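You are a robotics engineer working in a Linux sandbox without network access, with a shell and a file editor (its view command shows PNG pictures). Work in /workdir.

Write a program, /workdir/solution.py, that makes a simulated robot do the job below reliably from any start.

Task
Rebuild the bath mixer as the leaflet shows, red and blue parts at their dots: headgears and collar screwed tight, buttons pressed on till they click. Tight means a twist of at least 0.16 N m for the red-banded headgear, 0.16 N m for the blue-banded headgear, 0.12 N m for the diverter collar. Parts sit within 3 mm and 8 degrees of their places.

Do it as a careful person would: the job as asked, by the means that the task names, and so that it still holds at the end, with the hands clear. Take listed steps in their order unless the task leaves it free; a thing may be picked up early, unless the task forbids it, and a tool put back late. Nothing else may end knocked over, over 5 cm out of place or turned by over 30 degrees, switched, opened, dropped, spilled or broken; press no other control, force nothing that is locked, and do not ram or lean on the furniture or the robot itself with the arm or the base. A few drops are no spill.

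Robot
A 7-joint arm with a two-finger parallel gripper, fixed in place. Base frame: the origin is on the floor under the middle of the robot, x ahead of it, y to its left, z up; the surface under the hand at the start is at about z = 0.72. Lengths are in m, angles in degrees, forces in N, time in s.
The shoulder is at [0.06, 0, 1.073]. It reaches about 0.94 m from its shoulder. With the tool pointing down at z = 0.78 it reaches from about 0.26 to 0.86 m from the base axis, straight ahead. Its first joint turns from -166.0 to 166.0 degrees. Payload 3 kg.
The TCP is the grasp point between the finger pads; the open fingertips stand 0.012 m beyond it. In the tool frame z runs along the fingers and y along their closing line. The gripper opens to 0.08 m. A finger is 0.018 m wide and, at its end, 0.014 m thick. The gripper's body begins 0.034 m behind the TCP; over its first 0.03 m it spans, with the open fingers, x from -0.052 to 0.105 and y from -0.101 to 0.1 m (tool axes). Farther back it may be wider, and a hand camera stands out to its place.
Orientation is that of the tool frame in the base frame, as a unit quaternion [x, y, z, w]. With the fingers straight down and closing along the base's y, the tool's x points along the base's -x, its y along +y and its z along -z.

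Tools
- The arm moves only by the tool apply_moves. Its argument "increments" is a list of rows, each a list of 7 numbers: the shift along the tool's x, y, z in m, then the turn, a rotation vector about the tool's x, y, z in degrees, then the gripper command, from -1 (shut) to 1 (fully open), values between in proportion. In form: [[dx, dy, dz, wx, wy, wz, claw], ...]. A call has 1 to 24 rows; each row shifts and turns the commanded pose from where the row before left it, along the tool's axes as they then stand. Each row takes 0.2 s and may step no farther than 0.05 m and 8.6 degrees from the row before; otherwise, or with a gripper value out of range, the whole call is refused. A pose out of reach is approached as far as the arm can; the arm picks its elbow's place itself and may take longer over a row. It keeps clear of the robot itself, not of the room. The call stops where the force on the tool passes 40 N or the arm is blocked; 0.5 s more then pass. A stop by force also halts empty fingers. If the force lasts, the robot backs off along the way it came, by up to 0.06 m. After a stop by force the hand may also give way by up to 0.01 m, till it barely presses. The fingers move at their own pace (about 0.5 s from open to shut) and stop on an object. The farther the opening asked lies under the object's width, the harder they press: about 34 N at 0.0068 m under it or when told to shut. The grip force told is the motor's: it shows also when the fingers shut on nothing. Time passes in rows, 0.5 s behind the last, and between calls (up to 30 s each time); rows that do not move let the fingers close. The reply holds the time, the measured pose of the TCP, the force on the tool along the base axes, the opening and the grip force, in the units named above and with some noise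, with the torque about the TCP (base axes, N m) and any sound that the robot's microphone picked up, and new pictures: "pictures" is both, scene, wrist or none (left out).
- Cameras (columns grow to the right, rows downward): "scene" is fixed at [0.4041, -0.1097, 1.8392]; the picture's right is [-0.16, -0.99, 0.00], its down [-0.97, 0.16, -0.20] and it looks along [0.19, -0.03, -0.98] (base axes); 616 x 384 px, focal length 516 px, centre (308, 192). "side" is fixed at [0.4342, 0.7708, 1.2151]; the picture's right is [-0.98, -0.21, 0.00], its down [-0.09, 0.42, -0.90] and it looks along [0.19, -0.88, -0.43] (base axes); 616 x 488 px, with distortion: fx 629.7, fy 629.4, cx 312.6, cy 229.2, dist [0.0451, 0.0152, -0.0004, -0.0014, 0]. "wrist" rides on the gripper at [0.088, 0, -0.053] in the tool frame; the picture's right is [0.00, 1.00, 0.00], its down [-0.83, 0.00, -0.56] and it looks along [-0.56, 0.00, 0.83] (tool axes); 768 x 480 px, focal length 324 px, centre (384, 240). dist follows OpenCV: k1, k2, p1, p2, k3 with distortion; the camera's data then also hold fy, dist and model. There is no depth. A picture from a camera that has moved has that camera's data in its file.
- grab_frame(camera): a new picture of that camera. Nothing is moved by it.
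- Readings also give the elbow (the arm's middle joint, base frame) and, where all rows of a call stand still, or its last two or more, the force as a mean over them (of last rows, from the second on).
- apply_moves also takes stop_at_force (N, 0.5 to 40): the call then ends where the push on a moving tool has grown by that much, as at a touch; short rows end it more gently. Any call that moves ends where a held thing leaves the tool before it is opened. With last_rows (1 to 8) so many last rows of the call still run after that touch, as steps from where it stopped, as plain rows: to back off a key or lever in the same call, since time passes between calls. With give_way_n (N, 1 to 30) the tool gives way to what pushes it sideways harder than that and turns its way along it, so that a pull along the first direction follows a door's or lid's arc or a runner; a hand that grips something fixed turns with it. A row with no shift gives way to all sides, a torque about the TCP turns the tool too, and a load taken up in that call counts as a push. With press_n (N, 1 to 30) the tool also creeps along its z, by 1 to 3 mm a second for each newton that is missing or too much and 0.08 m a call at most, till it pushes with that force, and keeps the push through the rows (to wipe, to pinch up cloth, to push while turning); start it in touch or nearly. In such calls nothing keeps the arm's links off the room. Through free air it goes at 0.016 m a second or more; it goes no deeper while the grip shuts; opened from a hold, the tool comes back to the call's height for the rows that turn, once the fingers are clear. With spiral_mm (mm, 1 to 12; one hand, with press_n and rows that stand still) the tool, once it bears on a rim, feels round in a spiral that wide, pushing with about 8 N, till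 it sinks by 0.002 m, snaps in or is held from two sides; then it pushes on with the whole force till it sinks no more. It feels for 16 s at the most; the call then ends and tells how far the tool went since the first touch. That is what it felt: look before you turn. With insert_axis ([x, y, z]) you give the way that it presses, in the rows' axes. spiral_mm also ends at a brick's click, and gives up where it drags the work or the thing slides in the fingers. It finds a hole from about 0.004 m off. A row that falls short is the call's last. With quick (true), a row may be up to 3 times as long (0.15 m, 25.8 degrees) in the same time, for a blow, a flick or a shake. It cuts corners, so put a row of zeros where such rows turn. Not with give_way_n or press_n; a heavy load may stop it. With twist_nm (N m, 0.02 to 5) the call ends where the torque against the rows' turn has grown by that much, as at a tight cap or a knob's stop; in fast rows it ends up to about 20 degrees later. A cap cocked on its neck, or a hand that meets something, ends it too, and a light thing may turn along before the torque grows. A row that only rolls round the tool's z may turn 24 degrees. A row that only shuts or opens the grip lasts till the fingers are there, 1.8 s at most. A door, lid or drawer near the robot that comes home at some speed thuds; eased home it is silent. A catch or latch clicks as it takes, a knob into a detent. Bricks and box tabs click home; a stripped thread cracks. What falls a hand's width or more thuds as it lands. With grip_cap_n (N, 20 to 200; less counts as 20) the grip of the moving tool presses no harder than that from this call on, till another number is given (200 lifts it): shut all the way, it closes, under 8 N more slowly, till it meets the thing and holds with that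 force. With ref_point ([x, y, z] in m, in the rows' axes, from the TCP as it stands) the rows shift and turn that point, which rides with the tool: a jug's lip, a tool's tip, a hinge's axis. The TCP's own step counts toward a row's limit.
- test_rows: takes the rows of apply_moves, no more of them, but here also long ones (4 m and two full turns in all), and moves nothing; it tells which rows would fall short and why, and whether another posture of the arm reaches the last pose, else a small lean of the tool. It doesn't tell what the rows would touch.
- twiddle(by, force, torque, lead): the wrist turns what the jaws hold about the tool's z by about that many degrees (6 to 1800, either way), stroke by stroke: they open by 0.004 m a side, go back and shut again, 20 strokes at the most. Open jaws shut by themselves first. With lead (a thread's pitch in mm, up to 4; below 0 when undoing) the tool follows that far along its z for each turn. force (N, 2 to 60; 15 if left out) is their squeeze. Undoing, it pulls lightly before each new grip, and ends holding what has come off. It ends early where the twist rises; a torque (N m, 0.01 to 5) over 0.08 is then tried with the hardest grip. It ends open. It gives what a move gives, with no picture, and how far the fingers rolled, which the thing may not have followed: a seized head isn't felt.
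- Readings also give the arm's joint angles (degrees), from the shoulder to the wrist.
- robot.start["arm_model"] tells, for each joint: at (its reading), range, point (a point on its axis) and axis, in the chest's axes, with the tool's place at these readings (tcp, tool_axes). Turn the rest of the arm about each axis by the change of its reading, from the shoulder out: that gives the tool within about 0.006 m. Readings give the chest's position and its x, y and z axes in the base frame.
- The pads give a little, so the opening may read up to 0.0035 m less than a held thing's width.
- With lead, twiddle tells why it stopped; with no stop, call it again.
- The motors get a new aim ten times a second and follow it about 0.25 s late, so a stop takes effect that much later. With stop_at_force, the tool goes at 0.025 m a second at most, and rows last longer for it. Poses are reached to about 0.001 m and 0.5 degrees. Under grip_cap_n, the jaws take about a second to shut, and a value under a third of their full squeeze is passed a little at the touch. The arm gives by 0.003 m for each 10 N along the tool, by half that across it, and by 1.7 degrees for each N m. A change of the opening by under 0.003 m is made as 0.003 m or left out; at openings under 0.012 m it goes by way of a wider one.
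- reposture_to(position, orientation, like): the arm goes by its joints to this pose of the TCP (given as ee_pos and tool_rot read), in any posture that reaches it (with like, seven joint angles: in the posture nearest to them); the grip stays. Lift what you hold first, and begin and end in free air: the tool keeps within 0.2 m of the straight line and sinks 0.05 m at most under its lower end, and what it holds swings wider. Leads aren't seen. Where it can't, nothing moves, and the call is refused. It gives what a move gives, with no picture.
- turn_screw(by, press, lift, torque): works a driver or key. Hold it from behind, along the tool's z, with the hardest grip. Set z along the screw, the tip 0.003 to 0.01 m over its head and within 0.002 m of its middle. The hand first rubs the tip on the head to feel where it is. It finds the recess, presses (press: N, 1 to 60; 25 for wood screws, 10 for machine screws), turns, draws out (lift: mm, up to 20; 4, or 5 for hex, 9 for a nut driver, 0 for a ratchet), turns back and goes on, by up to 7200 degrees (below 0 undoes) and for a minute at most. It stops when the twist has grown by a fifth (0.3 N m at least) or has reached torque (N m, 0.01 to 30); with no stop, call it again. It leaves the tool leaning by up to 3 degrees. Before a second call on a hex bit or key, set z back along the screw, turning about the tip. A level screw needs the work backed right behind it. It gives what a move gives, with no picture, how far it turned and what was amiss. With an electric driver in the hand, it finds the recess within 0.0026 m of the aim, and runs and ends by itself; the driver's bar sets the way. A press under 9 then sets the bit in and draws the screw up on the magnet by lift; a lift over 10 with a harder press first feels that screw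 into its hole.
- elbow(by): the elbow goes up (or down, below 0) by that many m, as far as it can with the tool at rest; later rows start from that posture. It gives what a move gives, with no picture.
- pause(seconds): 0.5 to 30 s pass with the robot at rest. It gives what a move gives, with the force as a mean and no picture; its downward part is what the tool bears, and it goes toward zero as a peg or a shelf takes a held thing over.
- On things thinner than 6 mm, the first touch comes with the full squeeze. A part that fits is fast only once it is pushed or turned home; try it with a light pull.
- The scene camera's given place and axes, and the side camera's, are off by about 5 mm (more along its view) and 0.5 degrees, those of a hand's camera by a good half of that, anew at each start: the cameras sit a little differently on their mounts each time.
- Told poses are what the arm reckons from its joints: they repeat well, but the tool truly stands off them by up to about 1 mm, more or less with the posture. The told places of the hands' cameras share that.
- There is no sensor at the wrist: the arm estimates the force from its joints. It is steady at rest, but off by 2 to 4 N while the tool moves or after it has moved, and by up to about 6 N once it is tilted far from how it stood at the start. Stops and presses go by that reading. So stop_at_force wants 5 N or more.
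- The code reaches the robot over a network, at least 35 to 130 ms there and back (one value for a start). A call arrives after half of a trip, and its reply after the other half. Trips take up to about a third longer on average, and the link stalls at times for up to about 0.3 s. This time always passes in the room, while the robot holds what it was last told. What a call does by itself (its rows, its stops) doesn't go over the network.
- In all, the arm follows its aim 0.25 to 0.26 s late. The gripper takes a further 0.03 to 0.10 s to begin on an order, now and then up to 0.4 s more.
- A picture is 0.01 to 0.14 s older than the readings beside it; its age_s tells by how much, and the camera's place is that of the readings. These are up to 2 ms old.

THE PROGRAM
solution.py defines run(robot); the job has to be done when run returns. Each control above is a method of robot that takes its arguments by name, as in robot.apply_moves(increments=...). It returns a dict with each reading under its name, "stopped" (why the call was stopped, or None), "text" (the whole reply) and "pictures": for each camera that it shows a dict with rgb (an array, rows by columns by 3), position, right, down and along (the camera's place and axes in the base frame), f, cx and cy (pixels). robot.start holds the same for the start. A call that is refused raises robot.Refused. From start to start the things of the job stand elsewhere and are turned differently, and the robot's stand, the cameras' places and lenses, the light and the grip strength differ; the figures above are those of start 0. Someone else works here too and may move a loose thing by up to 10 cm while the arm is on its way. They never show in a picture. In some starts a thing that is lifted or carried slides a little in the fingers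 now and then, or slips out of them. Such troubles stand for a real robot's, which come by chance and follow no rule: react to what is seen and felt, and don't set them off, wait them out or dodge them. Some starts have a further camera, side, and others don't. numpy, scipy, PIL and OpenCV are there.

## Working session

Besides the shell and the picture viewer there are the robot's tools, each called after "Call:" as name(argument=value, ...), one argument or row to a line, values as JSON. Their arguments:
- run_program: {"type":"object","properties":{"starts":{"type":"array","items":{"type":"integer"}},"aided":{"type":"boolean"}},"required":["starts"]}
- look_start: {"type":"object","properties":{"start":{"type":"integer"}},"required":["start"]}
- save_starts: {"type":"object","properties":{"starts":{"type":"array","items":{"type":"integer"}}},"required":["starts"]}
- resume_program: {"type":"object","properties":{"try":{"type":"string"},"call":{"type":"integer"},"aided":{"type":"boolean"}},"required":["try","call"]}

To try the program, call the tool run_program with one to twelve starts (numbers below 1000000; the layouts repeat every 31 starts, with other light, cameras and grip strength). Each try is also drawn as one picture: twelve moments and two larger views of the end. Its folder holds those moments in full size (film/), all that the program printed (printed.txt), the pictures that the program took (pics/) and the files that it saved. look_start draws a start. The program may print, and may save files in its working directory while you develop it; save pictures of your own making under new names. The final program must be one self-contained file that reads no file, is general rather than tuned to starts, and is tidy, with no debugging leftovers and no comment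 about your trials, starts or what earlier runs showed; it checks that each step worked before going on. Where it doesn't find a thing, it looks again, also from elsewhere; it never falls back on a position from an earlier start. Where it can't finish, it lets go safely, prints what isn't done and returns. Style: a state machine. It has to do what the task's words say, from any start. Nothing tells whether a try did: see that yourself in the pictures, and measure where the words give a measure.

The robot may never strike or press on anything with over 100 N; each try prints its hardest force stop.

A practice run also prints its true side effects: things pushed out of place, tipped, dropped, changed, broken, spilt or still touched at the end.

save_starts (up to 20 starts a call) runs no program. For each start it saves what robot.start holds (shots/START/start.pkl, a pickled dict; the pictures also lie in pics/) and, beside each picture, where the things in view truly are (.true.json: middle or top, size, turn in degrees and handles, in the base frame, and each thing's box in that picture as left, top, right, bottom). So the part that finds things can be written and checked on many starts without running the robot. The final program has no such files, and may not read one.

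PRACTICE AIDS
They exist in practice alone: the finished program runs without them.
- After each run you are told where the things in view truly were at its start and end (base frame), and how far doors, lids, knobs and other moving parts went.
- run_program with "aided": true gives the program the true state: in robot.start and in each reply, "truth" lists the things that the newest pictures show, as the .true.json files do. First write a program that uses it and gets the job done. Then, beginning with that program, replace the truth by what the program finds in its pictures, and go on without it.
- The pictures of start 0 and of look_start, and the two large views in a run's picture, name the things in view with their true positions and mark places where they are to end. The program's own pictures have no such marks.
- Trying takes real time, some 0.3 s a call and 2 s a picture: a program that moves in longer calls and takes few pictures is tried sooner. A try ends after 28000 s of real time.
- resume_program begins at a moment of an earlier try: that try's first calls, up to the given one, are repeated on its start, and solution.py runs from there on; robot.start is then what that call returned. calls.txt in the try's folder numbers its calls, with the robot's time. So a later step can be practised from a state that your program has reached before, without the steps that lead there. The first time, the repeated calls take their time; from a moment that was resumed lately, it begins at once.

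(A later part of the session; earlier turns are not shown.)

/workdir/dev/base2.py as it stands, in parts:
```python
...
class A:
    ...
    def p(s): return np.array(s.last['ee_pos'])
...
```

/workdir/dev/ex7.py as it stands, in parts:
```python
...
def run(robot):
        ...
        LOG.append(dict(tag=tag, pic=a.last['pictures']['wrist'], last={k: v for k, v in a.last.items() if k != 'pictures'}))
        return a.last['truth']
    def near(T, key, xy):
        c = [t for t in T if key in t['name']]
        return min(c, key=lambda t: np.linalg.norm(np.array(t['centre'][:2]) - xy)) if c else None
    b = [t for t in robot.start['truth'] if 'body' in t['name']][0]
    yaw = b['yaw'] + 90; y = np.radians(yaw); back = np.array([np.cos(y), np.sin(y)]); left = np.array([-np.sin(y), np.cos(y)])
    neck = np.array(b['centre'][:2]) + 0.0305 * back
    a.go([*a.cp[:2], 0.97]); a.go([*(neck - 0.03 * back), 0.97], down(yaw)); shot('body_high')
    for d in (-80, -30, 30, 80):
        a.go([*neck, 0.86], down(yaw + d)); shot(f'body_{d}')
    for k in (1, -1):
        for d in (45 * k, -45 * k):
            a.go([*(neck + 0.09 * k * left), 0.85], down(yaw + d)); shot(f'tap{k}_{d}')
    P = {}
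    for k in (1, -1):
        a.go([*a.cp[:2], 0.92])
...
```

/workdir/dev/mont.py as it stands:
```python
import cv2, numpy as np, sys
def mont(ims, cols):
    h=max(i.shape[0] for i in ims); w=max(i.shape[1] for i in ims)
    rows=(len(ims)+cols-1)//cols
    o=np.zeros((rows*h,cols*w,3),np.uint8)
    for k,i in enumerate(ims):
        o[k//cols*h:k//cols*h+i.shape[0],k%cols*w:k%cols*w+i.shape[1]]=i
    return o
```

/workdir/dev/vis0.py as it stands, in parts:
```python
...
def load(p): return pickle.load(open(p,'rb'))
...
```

View /workdir/tmp/m1.png

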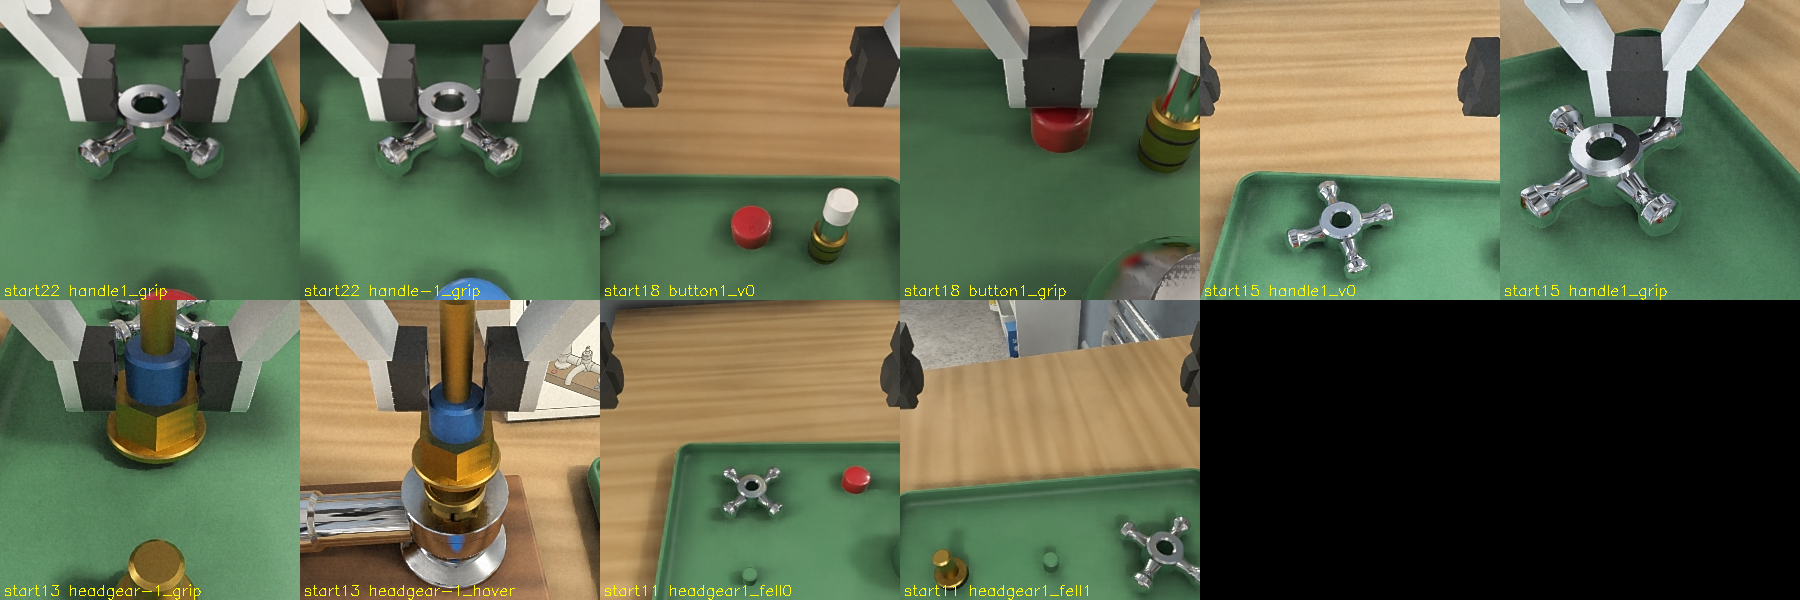

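```bash
cd /workdir && cat > dev/hand.py <<'E'
import pickle,numpy as np,cv2
from mont import mont
from scipy.spatial.transform import Rotation as Rot
ims=[]
for s in range(31):
    d=pickle.load(open(f'shots/{s}/start.pkl','rb'))
    if 'side' not in d['pictures']: continue
    c=d['pictures']['side']; R=np.stack([c['right'],c['down'],c['along']],1); p=np.array(d['ee_pos']); T=Rot.from_quat(d['tool_rot'])
    def pr(P):
        Q=(p+T.apply(P)-c['position'])@R
        return Q[:,:2]/Q[:,2:]*c['f']+[c['cx'],c['cy']]
    u=pr(np.array([[0,0,-0.04]]))[0]
    if not(80<u[0]<540 and 50<u[1]<430): continue
    v=T.inv().apply(p-c['position']); print(s,u.round(),(v/np.linalg.norm(v)).round(2),np.linalg.norm(v).round(2))
    k=np.linalg.norm(v)/c['f']*2000
    M=np.array([[k,0,300-k*u[0]],[0,k,250-k*u[1]]])
    im=cv2.warpAffine(c['rgb'][:,:,::-1],M,(600,450),flags=cv2.INTER_CUBIC)
    for z in(-0.034,-0.064):
        B=np.array([[-.052,-.1,z],[.105,-.1,z],[.105,.1,z],[-.052,.1,z]])
        cv2.polylines(im,[(pr(B)@M[:,:2].T+M[:,2]).astype(np.int32)],True,(255,0,255))
    cv2.putText(im,str(s),(5,25),0,0.8,(0,255,255),2); ims.append(im)
cv2.imwrite('tmp/m1.png',mont(ims[:6],3))
E
python3 dev/hand.py
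```

```text
0 [423. 125.] [-0.04 -0.94  0.34] 0.52
1 [150.  56.] [0.75 0.63 0.21] 1.24
2 [377.  96.] [-0.59 -0.79  0.17] 0.78
3 [112. 128.] [-0.35  0.9   0.25] 1.43
5 [116.  63.] [0.63 0.76 0.18] 1.13
7 [142. 124.] [0.02 0.94 0.34] 0.9
8 [186. 128.] [-0.61  0.75  0.27] 0.63
9 [251. 100.] [-0.66  0.74  0.16] 1.21
12 [85. 61.] [0.6  0.78 0.15] 0.85
13 [108. 102.] [0.49 0.86 0.15] 0.94
14 [350.  59.] [-0.95 -0.32  0.05] 0.65
15 [353. 143.] [-0.47 -0.82  0.32] 1.13
16 [117.  83.] [-0.38  0.88  0.28] 0.81
18 [150. 106.] [-0.37  0.9   0.24] 0.92
19 [157. 162.] [0.43 0.84 0.33] 0.69
20 [266. 132.] [-0.82 -0.49  0.3 ] 1.03
21 [218. 129.] [0.17 0.98 0.1 ] 0.88
22 [141.  76.] [0.04 0.98 0.2 ] 0.99
23 [262. 153.] [0.06 0.99 0.16] 1.19
24 [134.  72.] [-0.15  0.96  0.25] 1.48
25 [154.  69.] [0.53 0.84 0.11] 0.95
28 [122. 115.] [-0.29  0.95  0.13] 1.02
29 [194. 114.] [-0.55  0.81  0.2 ] 0.82
```

View /workdir/tmp/m1.png

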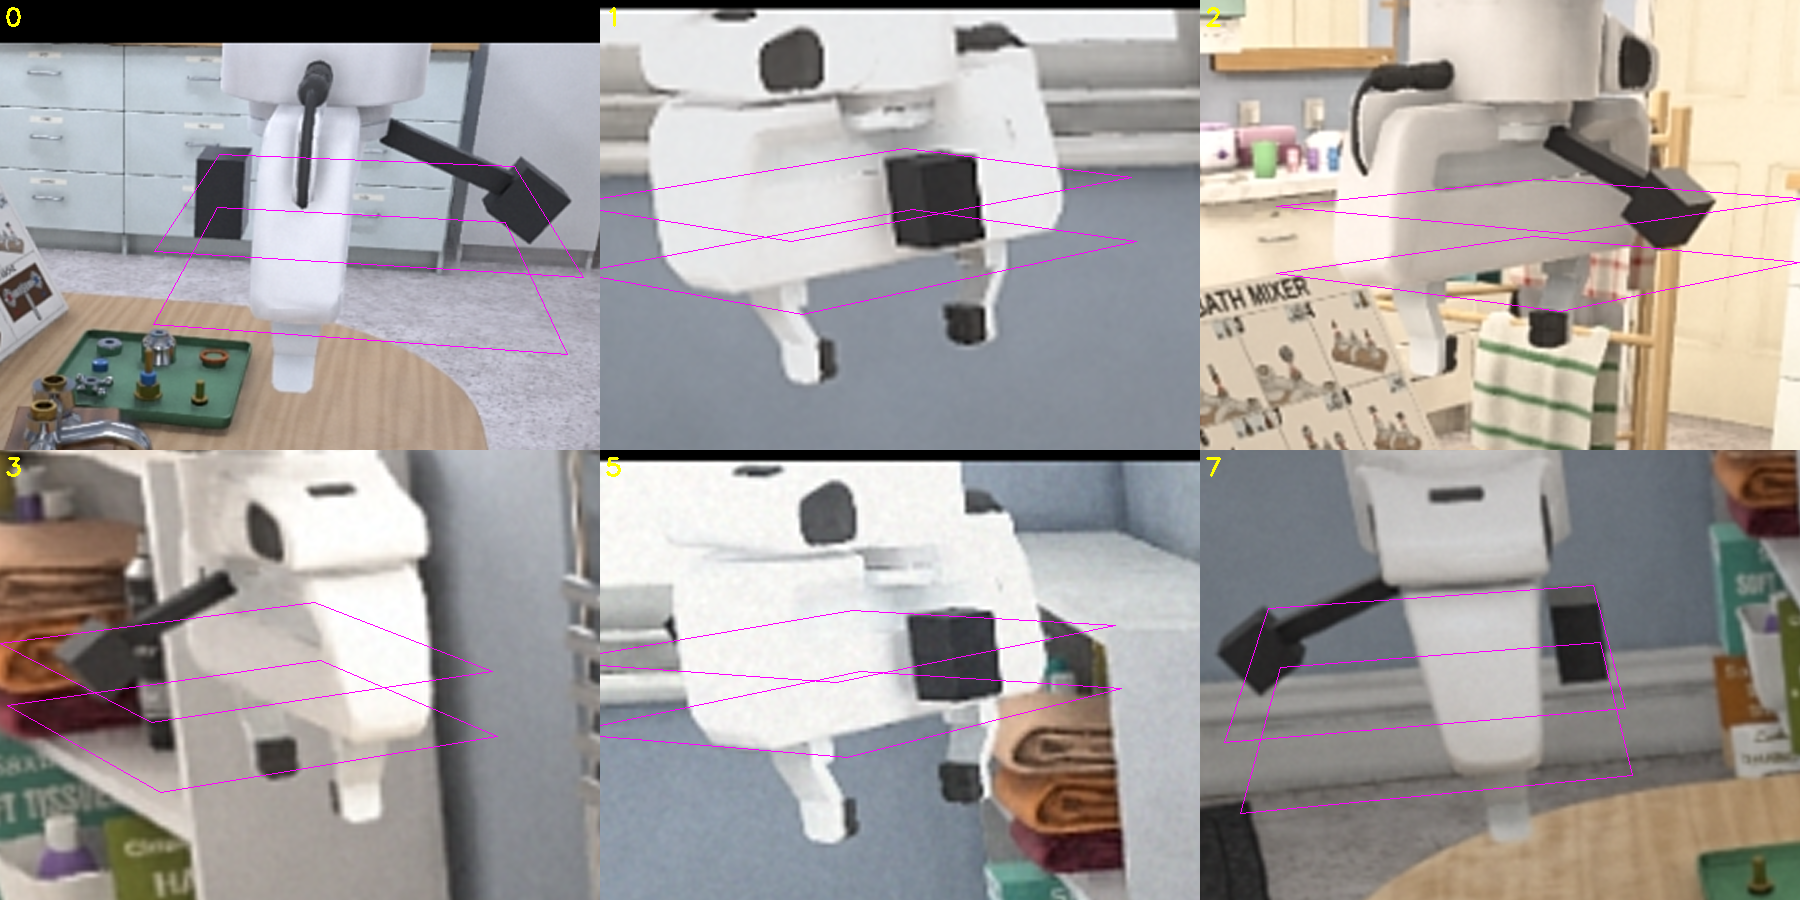

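```bash
cd /workdir
mkdir -p src && cat > src/a_head.py <<'E'
"""Rebuilds the bath mixer with one arm and its wrist camera.

Lengths are in metres and angles in degrees; the outlines of the parts are listed in millimetres.
"""
from dataclasses import dataclass, field
from functools import cached_property

import cv2
import numpy as np
from scipy.optimize import least_squares
from scipy.spatial.transform import Rotation

MM = 0.001
UP = np.array([0.0, 0.0, 1.0])
TABLE = 0.72


def unit(v):
    return v / np.maximum(np.linalg.norm(v, axis=-1, keepdims=True), 1e-12)


def wrap(angle, period=360.0):
    return (angle + period / 2) % period - period / 2


def bearing(v):
    return float(np.degrees(np.arctan2(v[1], v[0])))


def heading(angle):
    return np.array([np.cos(np.radians(angle)), np.sin(np.radians(angle)), 0.0])


def turned(axis, angle):
    return Rotation.from_euler(axis, angle, degrees=True)


def gap(a, b):
    """Distance between two points as seen from above."""
    return float(np.hypot(a[0] - b[0], a[1] - b[1]))


def at_height(p, z):
    return np.array([p[0], p[1], z])
E
cat > src/b_picture.py <<'E'


# ---------------------------------------------------------------- pictures

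class Picture:
    """A wrist picture with the camera and the hand as they stood."""

    def __init__(self, reply, mount):
        shot = reply["pictures"]["wrist"]
        self.rgb = np.asarray(shot["rgb"])
        self.focal = shot["f"]
        self.centre = np.array([shot["cx"], shot["cy"]]) - 0.5
        self.told_eye = np.array(shot["position"], float)
        self.told_axes = Rotation.from_matrix(np.stack([shot["right"], shot["down"], shot["along"]], 1)).as_matrix()
        self.tcp = np.array(reply["ee_pos"], float)
        self.tool = Rotation.from_quat(reply["tool_rot"])
        self.opening = reply["width"]
        self.set_mount(mount)

    def set_mount(self, mount):
        """Corrects the told camera by a shift and a small turn, both in its own axes."""
        self.eye = self.told_eye + self.told_axes @ mount[:3]
        self.axes = self.told_axes @ Rotation.from_rotvec(mount[3:6]).as_matrix()

    def project(self, points):
        q = (points - self.eye) @ self.axes
        return q[..., :2] / np.maximum(q[..., 2:], 1e-3) * self.focal + self.centre

    def on_level(self, pixels, z):
        """Where the rays through the pixels meet the level z."""
        flat = (np.asarray(pixels, float) - self.centre) / self.focal
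        rays = np.concatenate([flat, np.ones_like(flat[..., :1])], -1) @ self.axes.T
        return self.eye + rays * ((z - self.eye[2]) / np.minimum(rays[..., 2:], -1e-3))

    def sees(self, points):
        """Which points are in the frame and not behind a finger."""
        pixels = self.project(points)
        seen = np.all((pixels > 4) & (pixels < np.array(self.rgb.shape[1::-1]) - 5), -1)
        back = self.tool.inv()
        start, way = back.apply(self.eye - self.tcp), back.apply(points - self.eye)
        way = np.where(np.abs(way) < 1e-9, 1e-9, way)
        for low, high in finger_boxes(self.opening):
            a, b = (low - start) / way, (high - start) / way
            enter, leave = np.minimum(a, b).max(-1), np.maximum(a, b).min(-1)
            seen &= (enter > leave) | (enter > 1)
        return seen

    @cached_property
    def smooth(self):
        return cv2.GaussianBlur(self.rgb.astype(np.float32), (0, 0), 0.7)

    @cached_property
    def grain(self):
        """The direction of the edge at each pixel, as the cosine and sine of twice its normal's angle."""
        gx, gy = (cv2.Sobel(self.smooth, cv2.CV_32F, *order, scale=0.125) for order in ((1, 0), (0, 1)))
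        xx, yy, xy = (gx * gx).sum(2), (gy * gy).sum(2), (gx * gy).sum(2)
        return np.dstack([xx - yy, 2 * xy]) / (xx + yy + 40.0)[..., None]

    @cached_property
    def tint(self):
        """Red and blue against green, as log ratios."""
        light = np.log(cv2.GaussianBlur(self.smooth, (0, 0), 0.8) + 6.0)
        return light[..., 0] - light[..., 1], light[..., 2] - light[..., 1]

    def edges_near(self, pixels, normals, reach):
        """The strongest edge along each normal: its offset in pixels and whether there is one."""
        steps = np.arange(-reach - 1, reach + 1.01, 0.5)
        line = (pixels[:, None] + normals[:, None] * steps[:, None]).astype(np.float32)
        profile = cv2.remap(self.smooth, line, None, cv2.INTER_CUBIC, borderMode=cv2.BORDER_REPLICATE)
        slope = np.linalg.norm(profile[:, 2:] - profile[:, :-2], axis=2)
        best, rows = np.argmax(slope[:, 1:-1], 1) + 1, np.arange(len(slope))
        before, peak, after = slope[rows, best - 1], slope[rows, best], slope[rows, best + 1]
        offset = steps[best + 1] + 0.25 * (before - after) / np.minimum(before - 2 * peak + after, -1e-6)
        return offset, (peak >= before) & (peak >= after) & (peak > 7)


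def finger_boxes(opening):
    """The two fingers as boxes in the tool's axes."""
    inner = opening / 2
    steps = [(0.0095, inner + 0.0005, inner + 0.0145, -0.008, 0.012),
             (0.0110, inner + 0.0030, inner + 0.0220, -0.020, -0.008),
             (0.0120, inner + 0.0080, inner + 0.0300, -0.036, -0.020)]
    return [(np.array([-x, min(side * near, side * far), low]), np.array([x, max(side * near, side * far), high]))
            for x, near, far, low, high in steps for side in (1, -1)]


def sample(image, pixels):
    flat = pixels.reshape(-1, pixels.shape[-2], 2).astype(np.float32)
    values = cv2.remap(image, flat, None, cv2.INTER_LINEAR, borderMode=cv2.BORDER_CONSTANT)
    return values.reshape(pixels.shape[:-1] + image.shape[2:])
E
cat > dev/lib.py <<'E'
import glob, pickle, sys, os, fnmatch, time
sys.path.insert(0, '/workdir/dev')
from mont import mont
for _f in sorted(glob.glob('/workdir/src/*.py')): exec(compile(open(_f).read(), _f, 'exec'))
np.set_printoptions(suppress=True, precision=4, linewidth=200)
RUNS = sorted(os.path.basename(os.path.dirname(p)) for p in glob.glob('/workdir/runs/01[56]_*/log.pkl'))
def log(run):
    return {e['tag']: e for e in pickle.load(open(f'/workdir/runs/{run}/log.pkl', 'rb'))}
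def pic(e, mount=np.zeros(6)):
    return Picture(dict(e['last'], pictures={'wrist': e['pic']}), mount)
def true(e, key, near=None):
    c = [t for t in e['last']['truth'] if key in t['name']]
    near = e['last']['ee_pos'] if near is None else near
    return min(c, key=lambda t: gap(t['centre'], near)) if c else None
def zoom(v, centre, size=0.035, out=400, pts=(), text=''):
    centre = np.array(centre); uv = v.project(centre); h = size * v.focal / ((centre - v.eye) @ v.axes[:, 2]); k = out / 2 / h
    M = np.array([[-k, 0, out / 2 + k * uv[0]], [0, -k, out / 2 + k * uv[1]]])
    im = cv2.warpAffine(np.ascontiguousarray(v.rgb[:, :, ::-1]), M, (out, out), flags=cv2.INTER_CUBIC)
    for P, col in pts:
        if len(P):
            for x in v.project(P) @ M[:, :2].T + M[:, 2]: cv2.circle(im, tuple(int(round(t * 8)) for t in x), 9, col, -1, cv2.LINE_AA, 3)
    cv2.putText(im, text, (3, out - 6), 0, 0.5, (0, 255, 255), 1)
    return im
E
cat > dev/col.py <<'E'
from lib import *
ims=[]
for r in RUNS:
    L=log(r); e=L['tray1_1']
    ims.append(cv2.resize(e['pic']['rgb'][::-1,::-1,::-1],(448,280),interpolation=cv2.INTER_AREA))
cv2.imwrite('tmp/m1.png',mont(ims,4))
E
python3 dev/col.py
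```

```text
(no output)
```

View /workdir/tmp/m1.png

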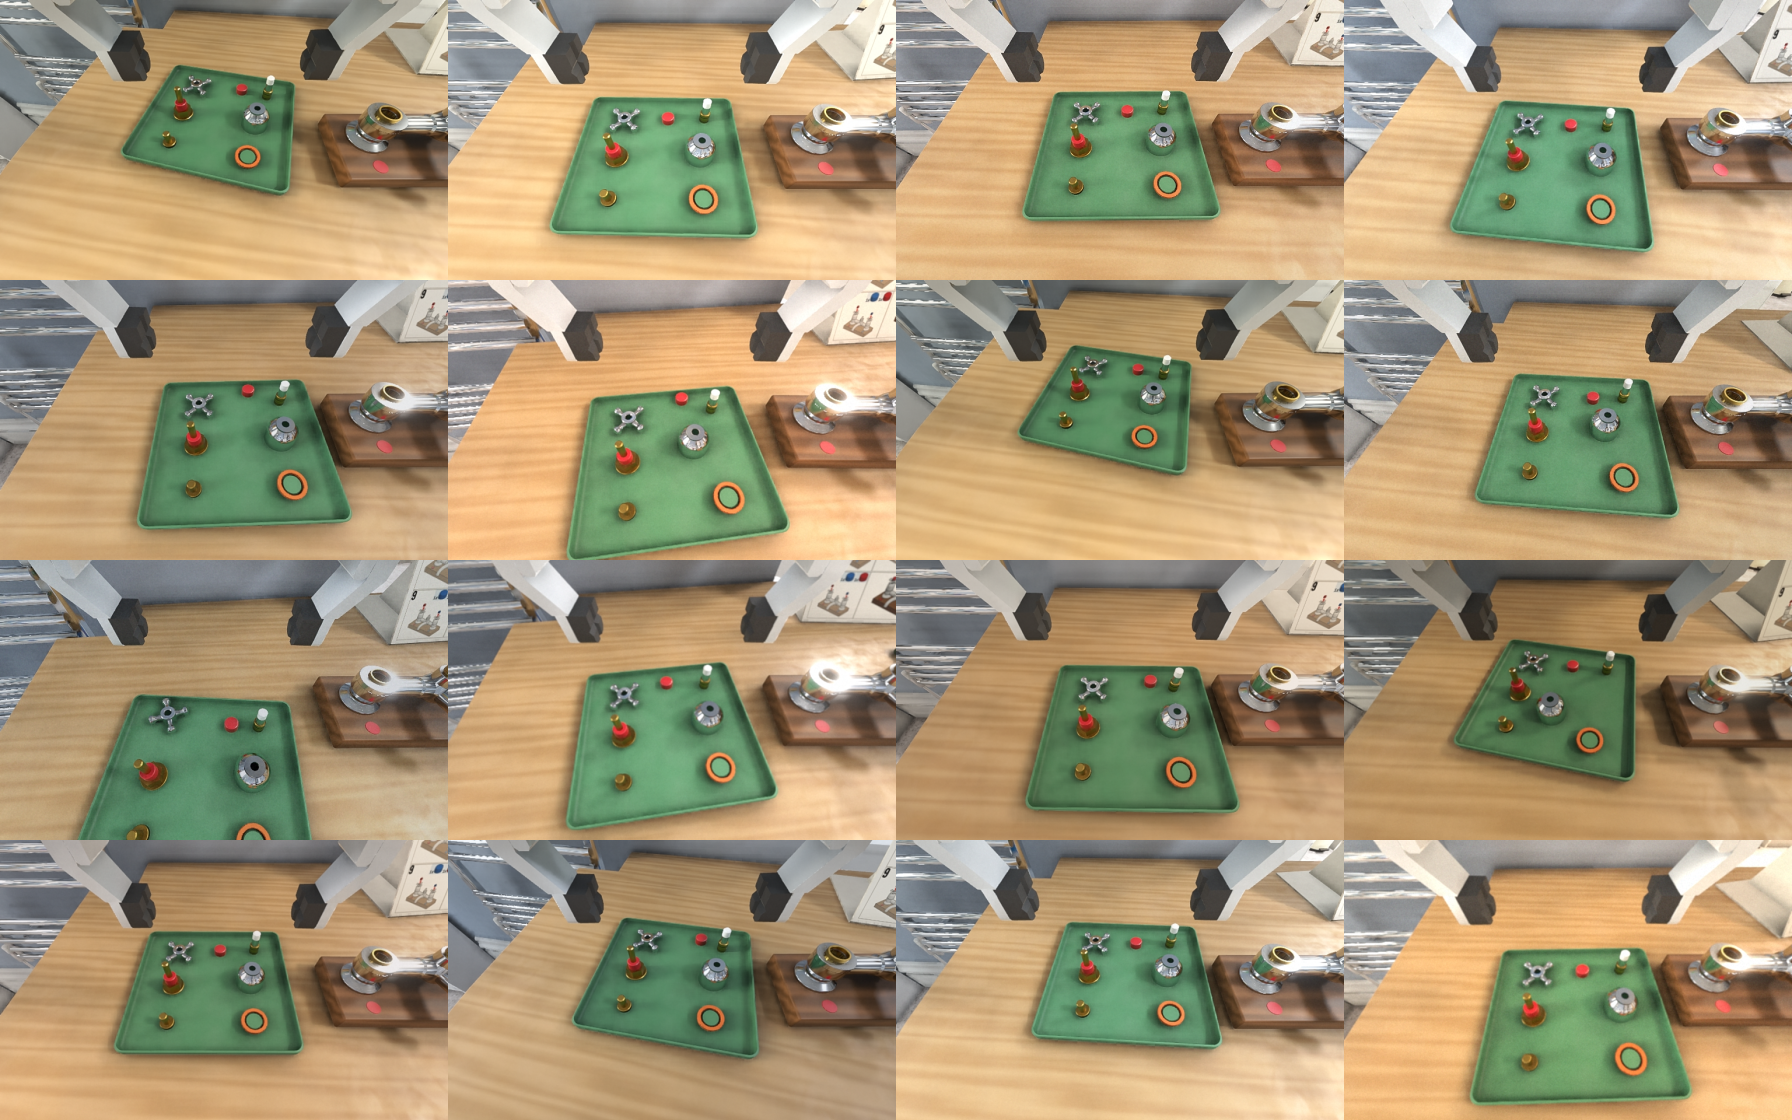

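```bash
cd /workdir && cat > src/c_shapes.py <<'E'


# ---------------------------------------------------------------- shapes and their fit to pictures

@dataclass
class Pose:
    """Where the middle of a thing's foot is and how the thing is turned."""
    place: np.ndarray
    turn: Rotation = field(default_factory=Rotation.identity)

    def apply(self, points):
        return self.place + self.turn.apply(points)

    def undo(self, points):
        return self.turn.inv().apply(points - self.place)

    def times(self, other):
        return Pose(self.apply(other.place), self.turn * other.turn)

    def inverse(self):
        return Pose(self.undo(np.zeros(3)), self.turn.inv())

    @property
    def axis(self):
        return self.turn.apply(UP)

    @property
    def lean(self):
        return float(np.degrees(np.arccos(np.clip(self.axis[2], -1, 1))))

    @property
    def yaw(self):
        return bearing(self.turn.apply([1.0, 0, 0]))


class Lathe:
    """A turned solid. Its section runs up the outside; each corner is (radius, height, marks, paint).

    The mark "o" says that the corner shows as a rim, "|" that the face after it shows its flanks.
    """
    CELL = 0.25 * MM
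    MARCH = np.cumsum(np.linspace(0.9, 4.5, 24)) * MM

    def __init__(self, *corners):
        self.corners = [(c[0] * MM, c[1] * MM, *(c[2:] + ("", ""))[:2]) for c in corners]
        self.section = np.array([c[:2] for c in self.corners])
        self.radius, self.height = self.section.max(0)
        cells = np.round(self.section / self.CELL).astype(np.int32)
        solid = cv2.fillPoly(np.zeros(cells.max(0)[::-1] + 2, np.uint8), [cells], 1)
        solid = cv2.erode(solid, np.ones((3, 3), np.uint8))
        solid[0] = 0
        self.solid = solid > 0

    def faces(self):
        return zip(self.corners, self.corners[1:])

    def hides(self, points, eye):
        steps = points[:, None] + unit(eye - points)[:, None] * self.MARCH[:, None]
        column = np.minimum(np.hypot(steps[..., 0], steps[..., 1]) / self.CELL + 0.5, self.solid.shape[1] - 1)
        row = np.clip(steps[..., 2] / self.CELL + 0.5, 0, self.solid.shape[0] - 1)
        return self.solid[row.astype(int), column.astype(int)].any(1)

    def contour(self, eye, spacing):
        """Points on the rims and flanks, and the lines' directions there."""
        points, directions = [np.zeros((0, 3))], [np.zeros((0, 3))]
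        for radius, z, marks, _ in self.corners:
            if "o" in marks:
                spokes = spokes_for(radius, spacing)
                points.append(radius * spokes + z * UP)
                directions.append(np.cross(UP, spokes))
        for (r0, z0, marks, _), (r1, z1, _, _) in self.faces():
            if "|" in marks:
                cosine = (r0 + (r1 - r0) / (z1 - z0) * (eye[2] - z0)) / max(np.hypot(eye[0], eye[1]), 1e-6)
                count = max(1, round((z1 - z0) / spacing))
                for side in (1, -1) if abs(cosine) < 0.95 else ():
                    spoke = heading(bearing(eye) + side * np.degrees(np.arccos(cosine)))
                    low, high = r0 * spoke + z0 * UP, r1 * spoke + z1 * UP
                    points.append(low + np.outer((np.arange(count) + 0.5) / count, high - low))
                    directions.append(np.tile(unit(high - low), (count, 1)))
        return np.vstack(points), np.vstack(directions)

    def patches(self, spacing):
        """Points on the painted faces, with their paints."""
        for (r0, z0, _, paint), (r1, z1, _, _) in self.faces():
            count = max(1, round(np.hypot(r1 - r0, z1 - z0) / spacing)) if paint else 0
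            for share in (np.arange(count) + 0.5) / max(count, 1):
                radius = r0 + share * (r1 - r0)
                yield paint, radius * spokes_for(radius, spacing) + (z0 + share * (z1 - z0)) * UP


def spokes_for(radius, spacing):
    angles = np.linspace(0, 2 * np.pi, max(6, int(2 * np.pi * radius / spacing)), endpoint=False)
    return np.stack([np.cos(angles), np.sin(angles), 0 * angles], 1)


class Model:
    """Turned solids that are fixed to each other, each with its pose."""

    def __init__(self, *pieces):
        self.pieces = [piece if isinstance(piece, tuple) else (piece, Pose(np.zeros(3))) for piece in pieces]

    def placed(self, pose):
        return [(lathe, pose.times(own)) for lathe, own in self.pieces]

    def visible(self, picture, pose, points, screens):
        seen = picture.sees(points)
        for lathe, own in self.placed(pose) + list(screens):
            seen[seen] = ~lathe.hides(own.undo(points[seen]), own.undo(picture.eye))
        return seen

    def contour(self, picture, pose, screens=(), spacing=1.5 * MM):
        """The contour points that the picture shows, and the contour's normals in the picture."""
        points, directions = [], []
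        for lathe, own in self.placed(pose):
            p, d = lathe.contour(own.undo(picture.eye), spacing)
            points.append(own.apply(p))
            directions.append(own.turn.apply(d))
        points, directions = np.vstack(points), np.vstack(directions)
        seen = self.visible(picture, pose, points, screens)
        points, directions = points[seen], directions[seen]
        along = unit(picture.project(points + 1e-4 * directions) - picture.project(points))
        return points, along[:, ::-1] * [-1, 1]

    def edge_scores(self, picture, pose, shifts, screens=(), spacing=2 * MM):
        """How well the picture's edges run along the contour, from -1 to 1, for each shift of the pose."""
        points, normals = self.contour(picture, pose, screens, spacing)
        if len(points) < 12:
            return np.zeros(len(shifts))
        doubled = np.stack([normals[:, 0] ** 2 - normals[:, 1] ** 2, 2 * normals[:, 0] * normals[:, 1]], 1)
        grain = sample(picture.grain, picture.project(points + shifts[:, None]))
        return (grain * doubled).sum(2).mean(1)


def refine(pictures, model, pose, doubt, screens=(), reaches=(3, 2, 1.5), axes=None, mount=None):
    """Fits the model's contour to the edges in the pictures.

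    doubt: how far the pose may be off, three shifts and three turns in the given axes (0: not at all).
    With a mount given, the camera's mount error is fitted too, in place.
    """
    axes = Rotation.identity() if axes is None else axes
    scale = np.r_[doubt[:3], np.radians(doubt[3:]), MOUNT_DOUBT if mount is not None else []]
    free = scale > 0
    values = np.r_[np.zeros(6), mount if mount is not None else []]

    def posed(x):
        values[free] = x * scale[free]
        if mount is not None:
            mount[:] = values[6:]
            for picture in pictures:
                picture.set_mount(mount)
        return Pose(pose.place + axes.apply(values[:3]), Rotation.from_rotvec(axes.apply(values[3:6])) * pose.turn)

    def errors(x):
        now = posed(x)
        off = np.concatenate([((picture.project(now.apply(own)) - found) * normals).sum(1)
                              for picture, own, found, normals in pairs]) / 0.5
        return np.r_[np.sign(off) * np.sqrt(np.log1p(off ** 2)) * 0.5, x]

    x = values[free] / scale[free]
    for reach in reaches:
        now, pairs = posed(x), []
        for picture in pictures:
            points, normals = model.contour(picture, now, screens)
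            if len(points):
                pixels = picture.project(points)
                offset, good = picture.edges_near(pixels, normals, reach)
                pairs.append((picture, now.undo(points)[good], (pixels + normals * offset[:, None])[good], normals[good]))
        if pairs:
            x = least_squares(errors, x, diff_step=None, max_nfev=12, xtol=1e-3, ftol=1e-4).x
    return posed(x)


MOUNT_DOUBT = np.r_[[4 * MM] * 3, np.radians([0.4] * 3)]
E
cat > src/d_things.py <<'E'


# ---------------------------------------------------------------- the mixer and its parts

TAP_PITCH = 0.09
DOT_PLACES = {"red": np.array([-0.047, TAP_PITCH, 0.0302]), "blue": np.array([-0.047, -TAP_PITCH, 0.0302])}
DOT = Lathe((0, 0), (8.8, 0, "o"), (0, 0.1))
TAP = Lathe((0, 30), (22.4, 30), (22.4, 74.4, "o"), (12.8, 74.4), (12.8, 79.4, "o"), (10.5, 79.4, "o"), (10.5, 68), (0, 68))
NECK = Lathe((0, 30), (12.5, 30), (12.5, 91.7, "o"), (8.8, 91.7, "o"), (8.8, 70), (0, 70))
BODY = Model(NECK, *[(TAP, Pose(np.array([0, side * TAP_PITCH, 0]))) for side in (1, -1)],
             *[(DOT, Pose(place)) for place in DOT_PLACES.values()])
E
cat > src/e_find.py <<'E'


# ---------------------------------------------------------------- finding the body

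def dots_in(picture, colour, level):
    """The middles of the patches of this colour that have a dot's size and roundness at that level."""
    red, blue = picture.tint
    mask = (red > 0.45) & (blue > -0.15) if colour == "red" else (blue > 0.15) & (blue - red > 0.55)
    outlines, _ = cv2.findContours(mask.astype(np.uint8), cv2.RETR_EXTERNAL, cv2.CHAIN_APPROX_NONE)
    for outline in outlines:
        if len(outline) >= 12:
            flat = (picture.on_level(outline[:, 0], level)[:, :2] / MM).astype(np.float32)
            moments = cv2.moments(flat)
            radius = np.sqrt(moments["m00"] / np.pi)
            if 6.5 < radius < 11.5 and cv2.minEnclosingCircle(flat)[1] < 1.25 * radius:
                yield np.array([moments["m10"] / moments["m00"] * MM, moments["m01"] / moments["m00"] * MM, level])


def body_candidates(picture):
    """The poses of the body that the pairs of a red and a blue dot in the picture suggest."""
    level = TABLE + DOT_PLACES["red"][2]
    for red in dots_in(picture, "red", level):
        for blue in dots_in(picture, "blue", level):
            if abs(gap(red, blue) - 2 * TAP_PITCH) < 0.009:
                turn = turned("z", bearing(red - blue) - 90)
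                yield Pose((red + blue) / 2 - turn.apply((DOT_PLACES["red"] + DOT_PLACES["blue"]) / 2), turn)


def calibrate(pictures, body):
    """Finds the camera's mount error and the body's pose from pictures taken all round the body."""
    sightings = []
    for picture in pictures:
        for colour, own in DOT_PLACES.items():
            dot = body.apply(own)
            sightings += [(picture, own, picture.project(seen)) for seen in dots_in(picture, colour, dot[2])
                          if gap(seen, dot) < 0.025]

    def posed(x):
        for picture in pictures:
            picture.set_mount(x[:6] * MOUNT_DOUBT)
        return Pose(body.place + x[6:9] * [0.02, 0.02, 0.001], turned("z", 5 * x[9]) * body.turn)

    def errors(x):
        now = posed(x)
        return np.r_[np.ravel([picture.project(now.apply(own)) - pixel for picture, own, pixel in sightings]), x]

    x = least_squares(errors, np.zeros(10), loss="soft_l1").x
    mount, rough = x[:6] * MOUNT_DOUBT, posed(x)
    rough.place[2] = TABLE
    return mount, refine(pictures, BODY, rough, [0.01, 0.01, 0.001, 0, 0, 3], reaches=(4, 3, 2, 1.5), mount=mount)
E
cat > dev/cal.py <<'E'
from lib import *
CAL={}; ims=[]
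for r in RUNS:
    L=log(r); v=pic(L['body_high']); t0=time.time()
    c=list(body_candidates(v))
    b=true(L['body_high'],'body'); y=b['yaw']+90; neck=np.array(b['centre'])+0.0305*heading(y)
    if len(c)!=1: print(r,'cands',len(c)); 
    if not c: continue
    Vs=[pic(e) for k,e in L.items() if k.startswith(('body','tap'))]
    m,body=calibrate(Vs,c[0]); CAL[r]=(m,body.place,body.yaw)
    sc=[BODY.edge_scores(v,body,np.zeros((1,3)))[0] for v in Vs]
    print(r,np.round(m[:3]*1000,1),np.round(np.degrees(m[3:]),2),'err',np.round((body.place-at_height(neck,.72))*1000,1),round(body.yaw-y,1),np.round(sc,2),round(time.time()-t0,1))
    v=Vs[5]; ims.append(zoom(v,body.apply([0,.09,.075]),0.03,out=360,pts=[(BODY.contour(v,body)[0],(255,0,255))]))
pickle.dump(CAL,open('tmp/cal.pkl','wb'))
cv2.imwrite('tmp/m1.png',mont(ims[:10],5))
E
python3 dev/cal.py
```

```text
015_start11 [0.9 0.1 4.8] [ 0.26 -0.1   0.35] err [-1.  -0.2 -0. ] 0.1 [0.79 0.86 0.83 0.81 0.82 0.75 0.87 0.81 0.83] 0.6
015_start2 [-4.3  1.9  5.9] [0.32 0.27 0.08] err [ 0.3  0.3 -0.1] -0.1 [0.83 0.87 0.83 0.8  0.8  0.79 0.88 0.85 0.83] 0.5
015_start3 [-0.6 -0.3  2.9] [ 0.1  -0.23  0.32] err [-0.2 -0.6 -0. ] -0.2 [0.79 0.85 0.84 0.82 0.79 0.76 0.88 0.78 0.8 ] 0.5
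015_start5 [ 0.5  2.9 -3.5] [-0.02  0.18 -0.13] err [ 0.5 -0.6 -0.2] -0.0 [0.79 0.82 0.82 0.8  0.81 0.79 0.85 0.85 0.74] 0.4
015_start7 [ 2.8 -1.7  4.6] [ 0.21  0.47 -0.02] err [-0.7  0.4 -0. ] 0.5 [0.8  0.84 0.84 0.79 0.82 0.73 0.86 0.81 0.76] 0.5
015_start9 [ 2.6 -1.   3. ] [-0.07 -0.21 -0.11] err [ 0.4 -0.3 -0.1] -0.1 [0.81 0.82 0.83 0.8  0.77 0.79 0.87 0.82 0.74] 0.5
016_start11 [ 0.8 -0.   4.8] [ 0.21 -0.06  0.38] err [-1.  -0.2  0.1] 0.1 [0.79 0.84 0.84 0.82 0.82 0.72 0.88 0.79 0.83] 0.5
016_start13 [ 1.8 -0.5  3.4] [-0.19  0.07 -0.08] err [-0.3  0.6 -0. ] 0.1 [0.81 0.83 0.8  0.8  0.8  0.74 0.86 0.8  0.8 ] 0.4
016_start15 [-3.  -0.2 -2.9] [-0.04 -0.37  0.12] err [-0.1  0.2  0.2] 0.5 [0.81 0.81 0.8  0.78 0.78 0.81 0.85 0.84 0.78] 0.4
016_start16 [-0.3 -2.1 -4.4] [0.06 0.09 0.07] err [1.1 0.4 0.2] 0.5 [0.75 0.83 0.81 0.75 0.76 0.74 0.84 0.78 0.71] 0.4
016_start18 [ 1.2 -3.  -1.8] [-0.16 -0.09  0.06] err [-0.4  0.4 -0.1] 0.2 [0.85 0.87 0.82 0.84 0.82 0.78 0.9  0.86 0.75] 0.4
016_start20 [-0.1 -1.9 -1.1] [ 0.21 -0.01 -0.32] err [ 0.3 -1.2 -0.1] 0.3 [0.8  0.84 0.8  0.79 0.79 0.72 0.87 0.82 0.73] 0.5
016_start22 [-0.3  0.3 -5.8] [-0.14 -0.12 -0.2 ] err [ 0.2 -0.8 -0.3] -0.2 [0.8  0.86 0.84 0.78 0.82 0.8  0.87 0.87 0.75] 0.4
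016_start24 [ 2.8 -0.2  3.2] [ 0.3  -0.    0.17] err [1.6 0.9 0.1] 0.5 [0.8  0.87 0.82 0.82 0.83 0.75 0.81 0.82 0.82] 0.5
016_start26 [-2.5  0.6  4.7] [ 0.07 -0.08  0.  ] err [0.  0.5 0.5] 0.1 [0.79 0.83 0.83 0.79 0.82 0.78 0.86 0.76 0.8 ] 0.5
016_start28 [1.5 0.5 2.5] [ 0.   -0.35  0.49] err [ 1.3 -0.2 -0.1] -0.0 [0.76 0.86 0.82 0.75 0.76 0.75 0.84 0.76 0.7 ] 0.5
```

View /workdir/tmp/m1.png

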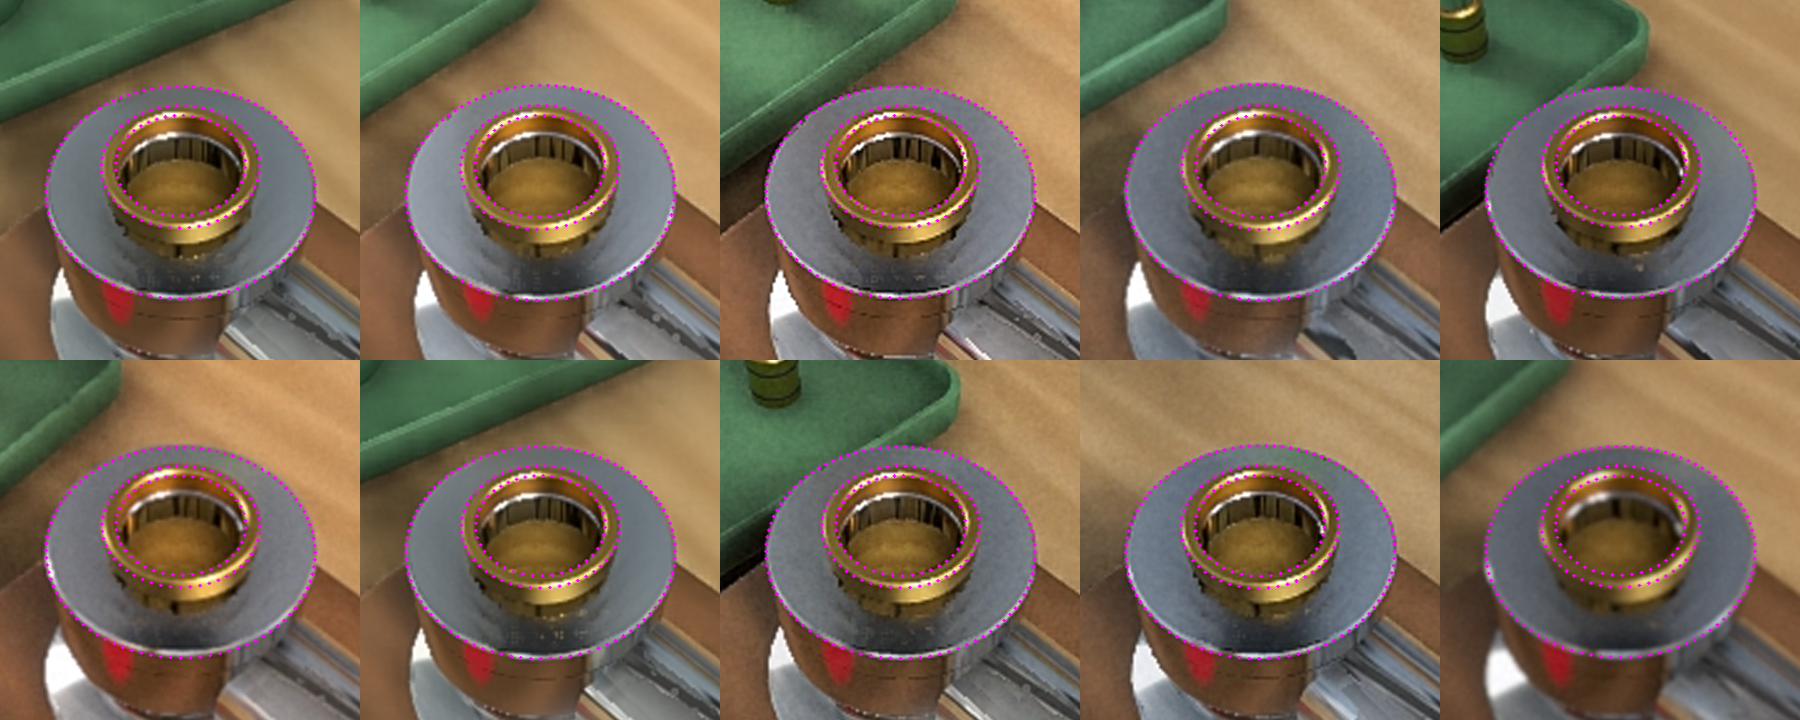

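```bash
cd /workdir && cat > dev/pm.py <<'E'
from lib import *
CAL=pickle.load(open('tmp/cal.pkl','rb'))
# orthographic "side view" of each part: rectify on the vertical plane through its axis, with a mm grid
L=log('015_start2'); m=CAL['015_start2'][0]
ims=[]
for key,k in [('piston',1),('collar',-1),('jumper',1),('ring',1),('headgear',1),('shroud',1),('handle',1),('button',1)]:
    e=L[f'{key}{k}_lift']; v=pic(e,m); t=true(e,key)
    ims.append(zoom(v,t['centre'],max(t['size'])*0.6+0.004,out=450,text=key))
cv2.imwrite('tmp/m1.png',mont(ims,4))
ims=[]
for key,k in [('piston',1),('collar',-1),('jumper',1),('ring',1),('headgear',1),('shroud',1),('handle',1),('button',1)]:
    e=L[f'{key}{k}_v40']; v=pic(e,m); t=true(e,key)
    ims.append(zoom(v,t['centre'],max(t['size'])*0.55+0.004,out=450,text=key))
cv2.imwrite('tmp/m1.png',np.vstack([cv2.imread('tmp/m1.png'),mont(ims,4)]))
E
python3 dev/pm.py
```

```text
Traceback (most recent call last):
  File "/workdir/dev/pm.py", line 7, in <module>
    e=L[f'{key}{k}_lift']; v=pic(e,m); t=true(e,key)
      ~^^^^^^^^^^^^^^^^^^
KeyError: 'collar-1_lift'
```

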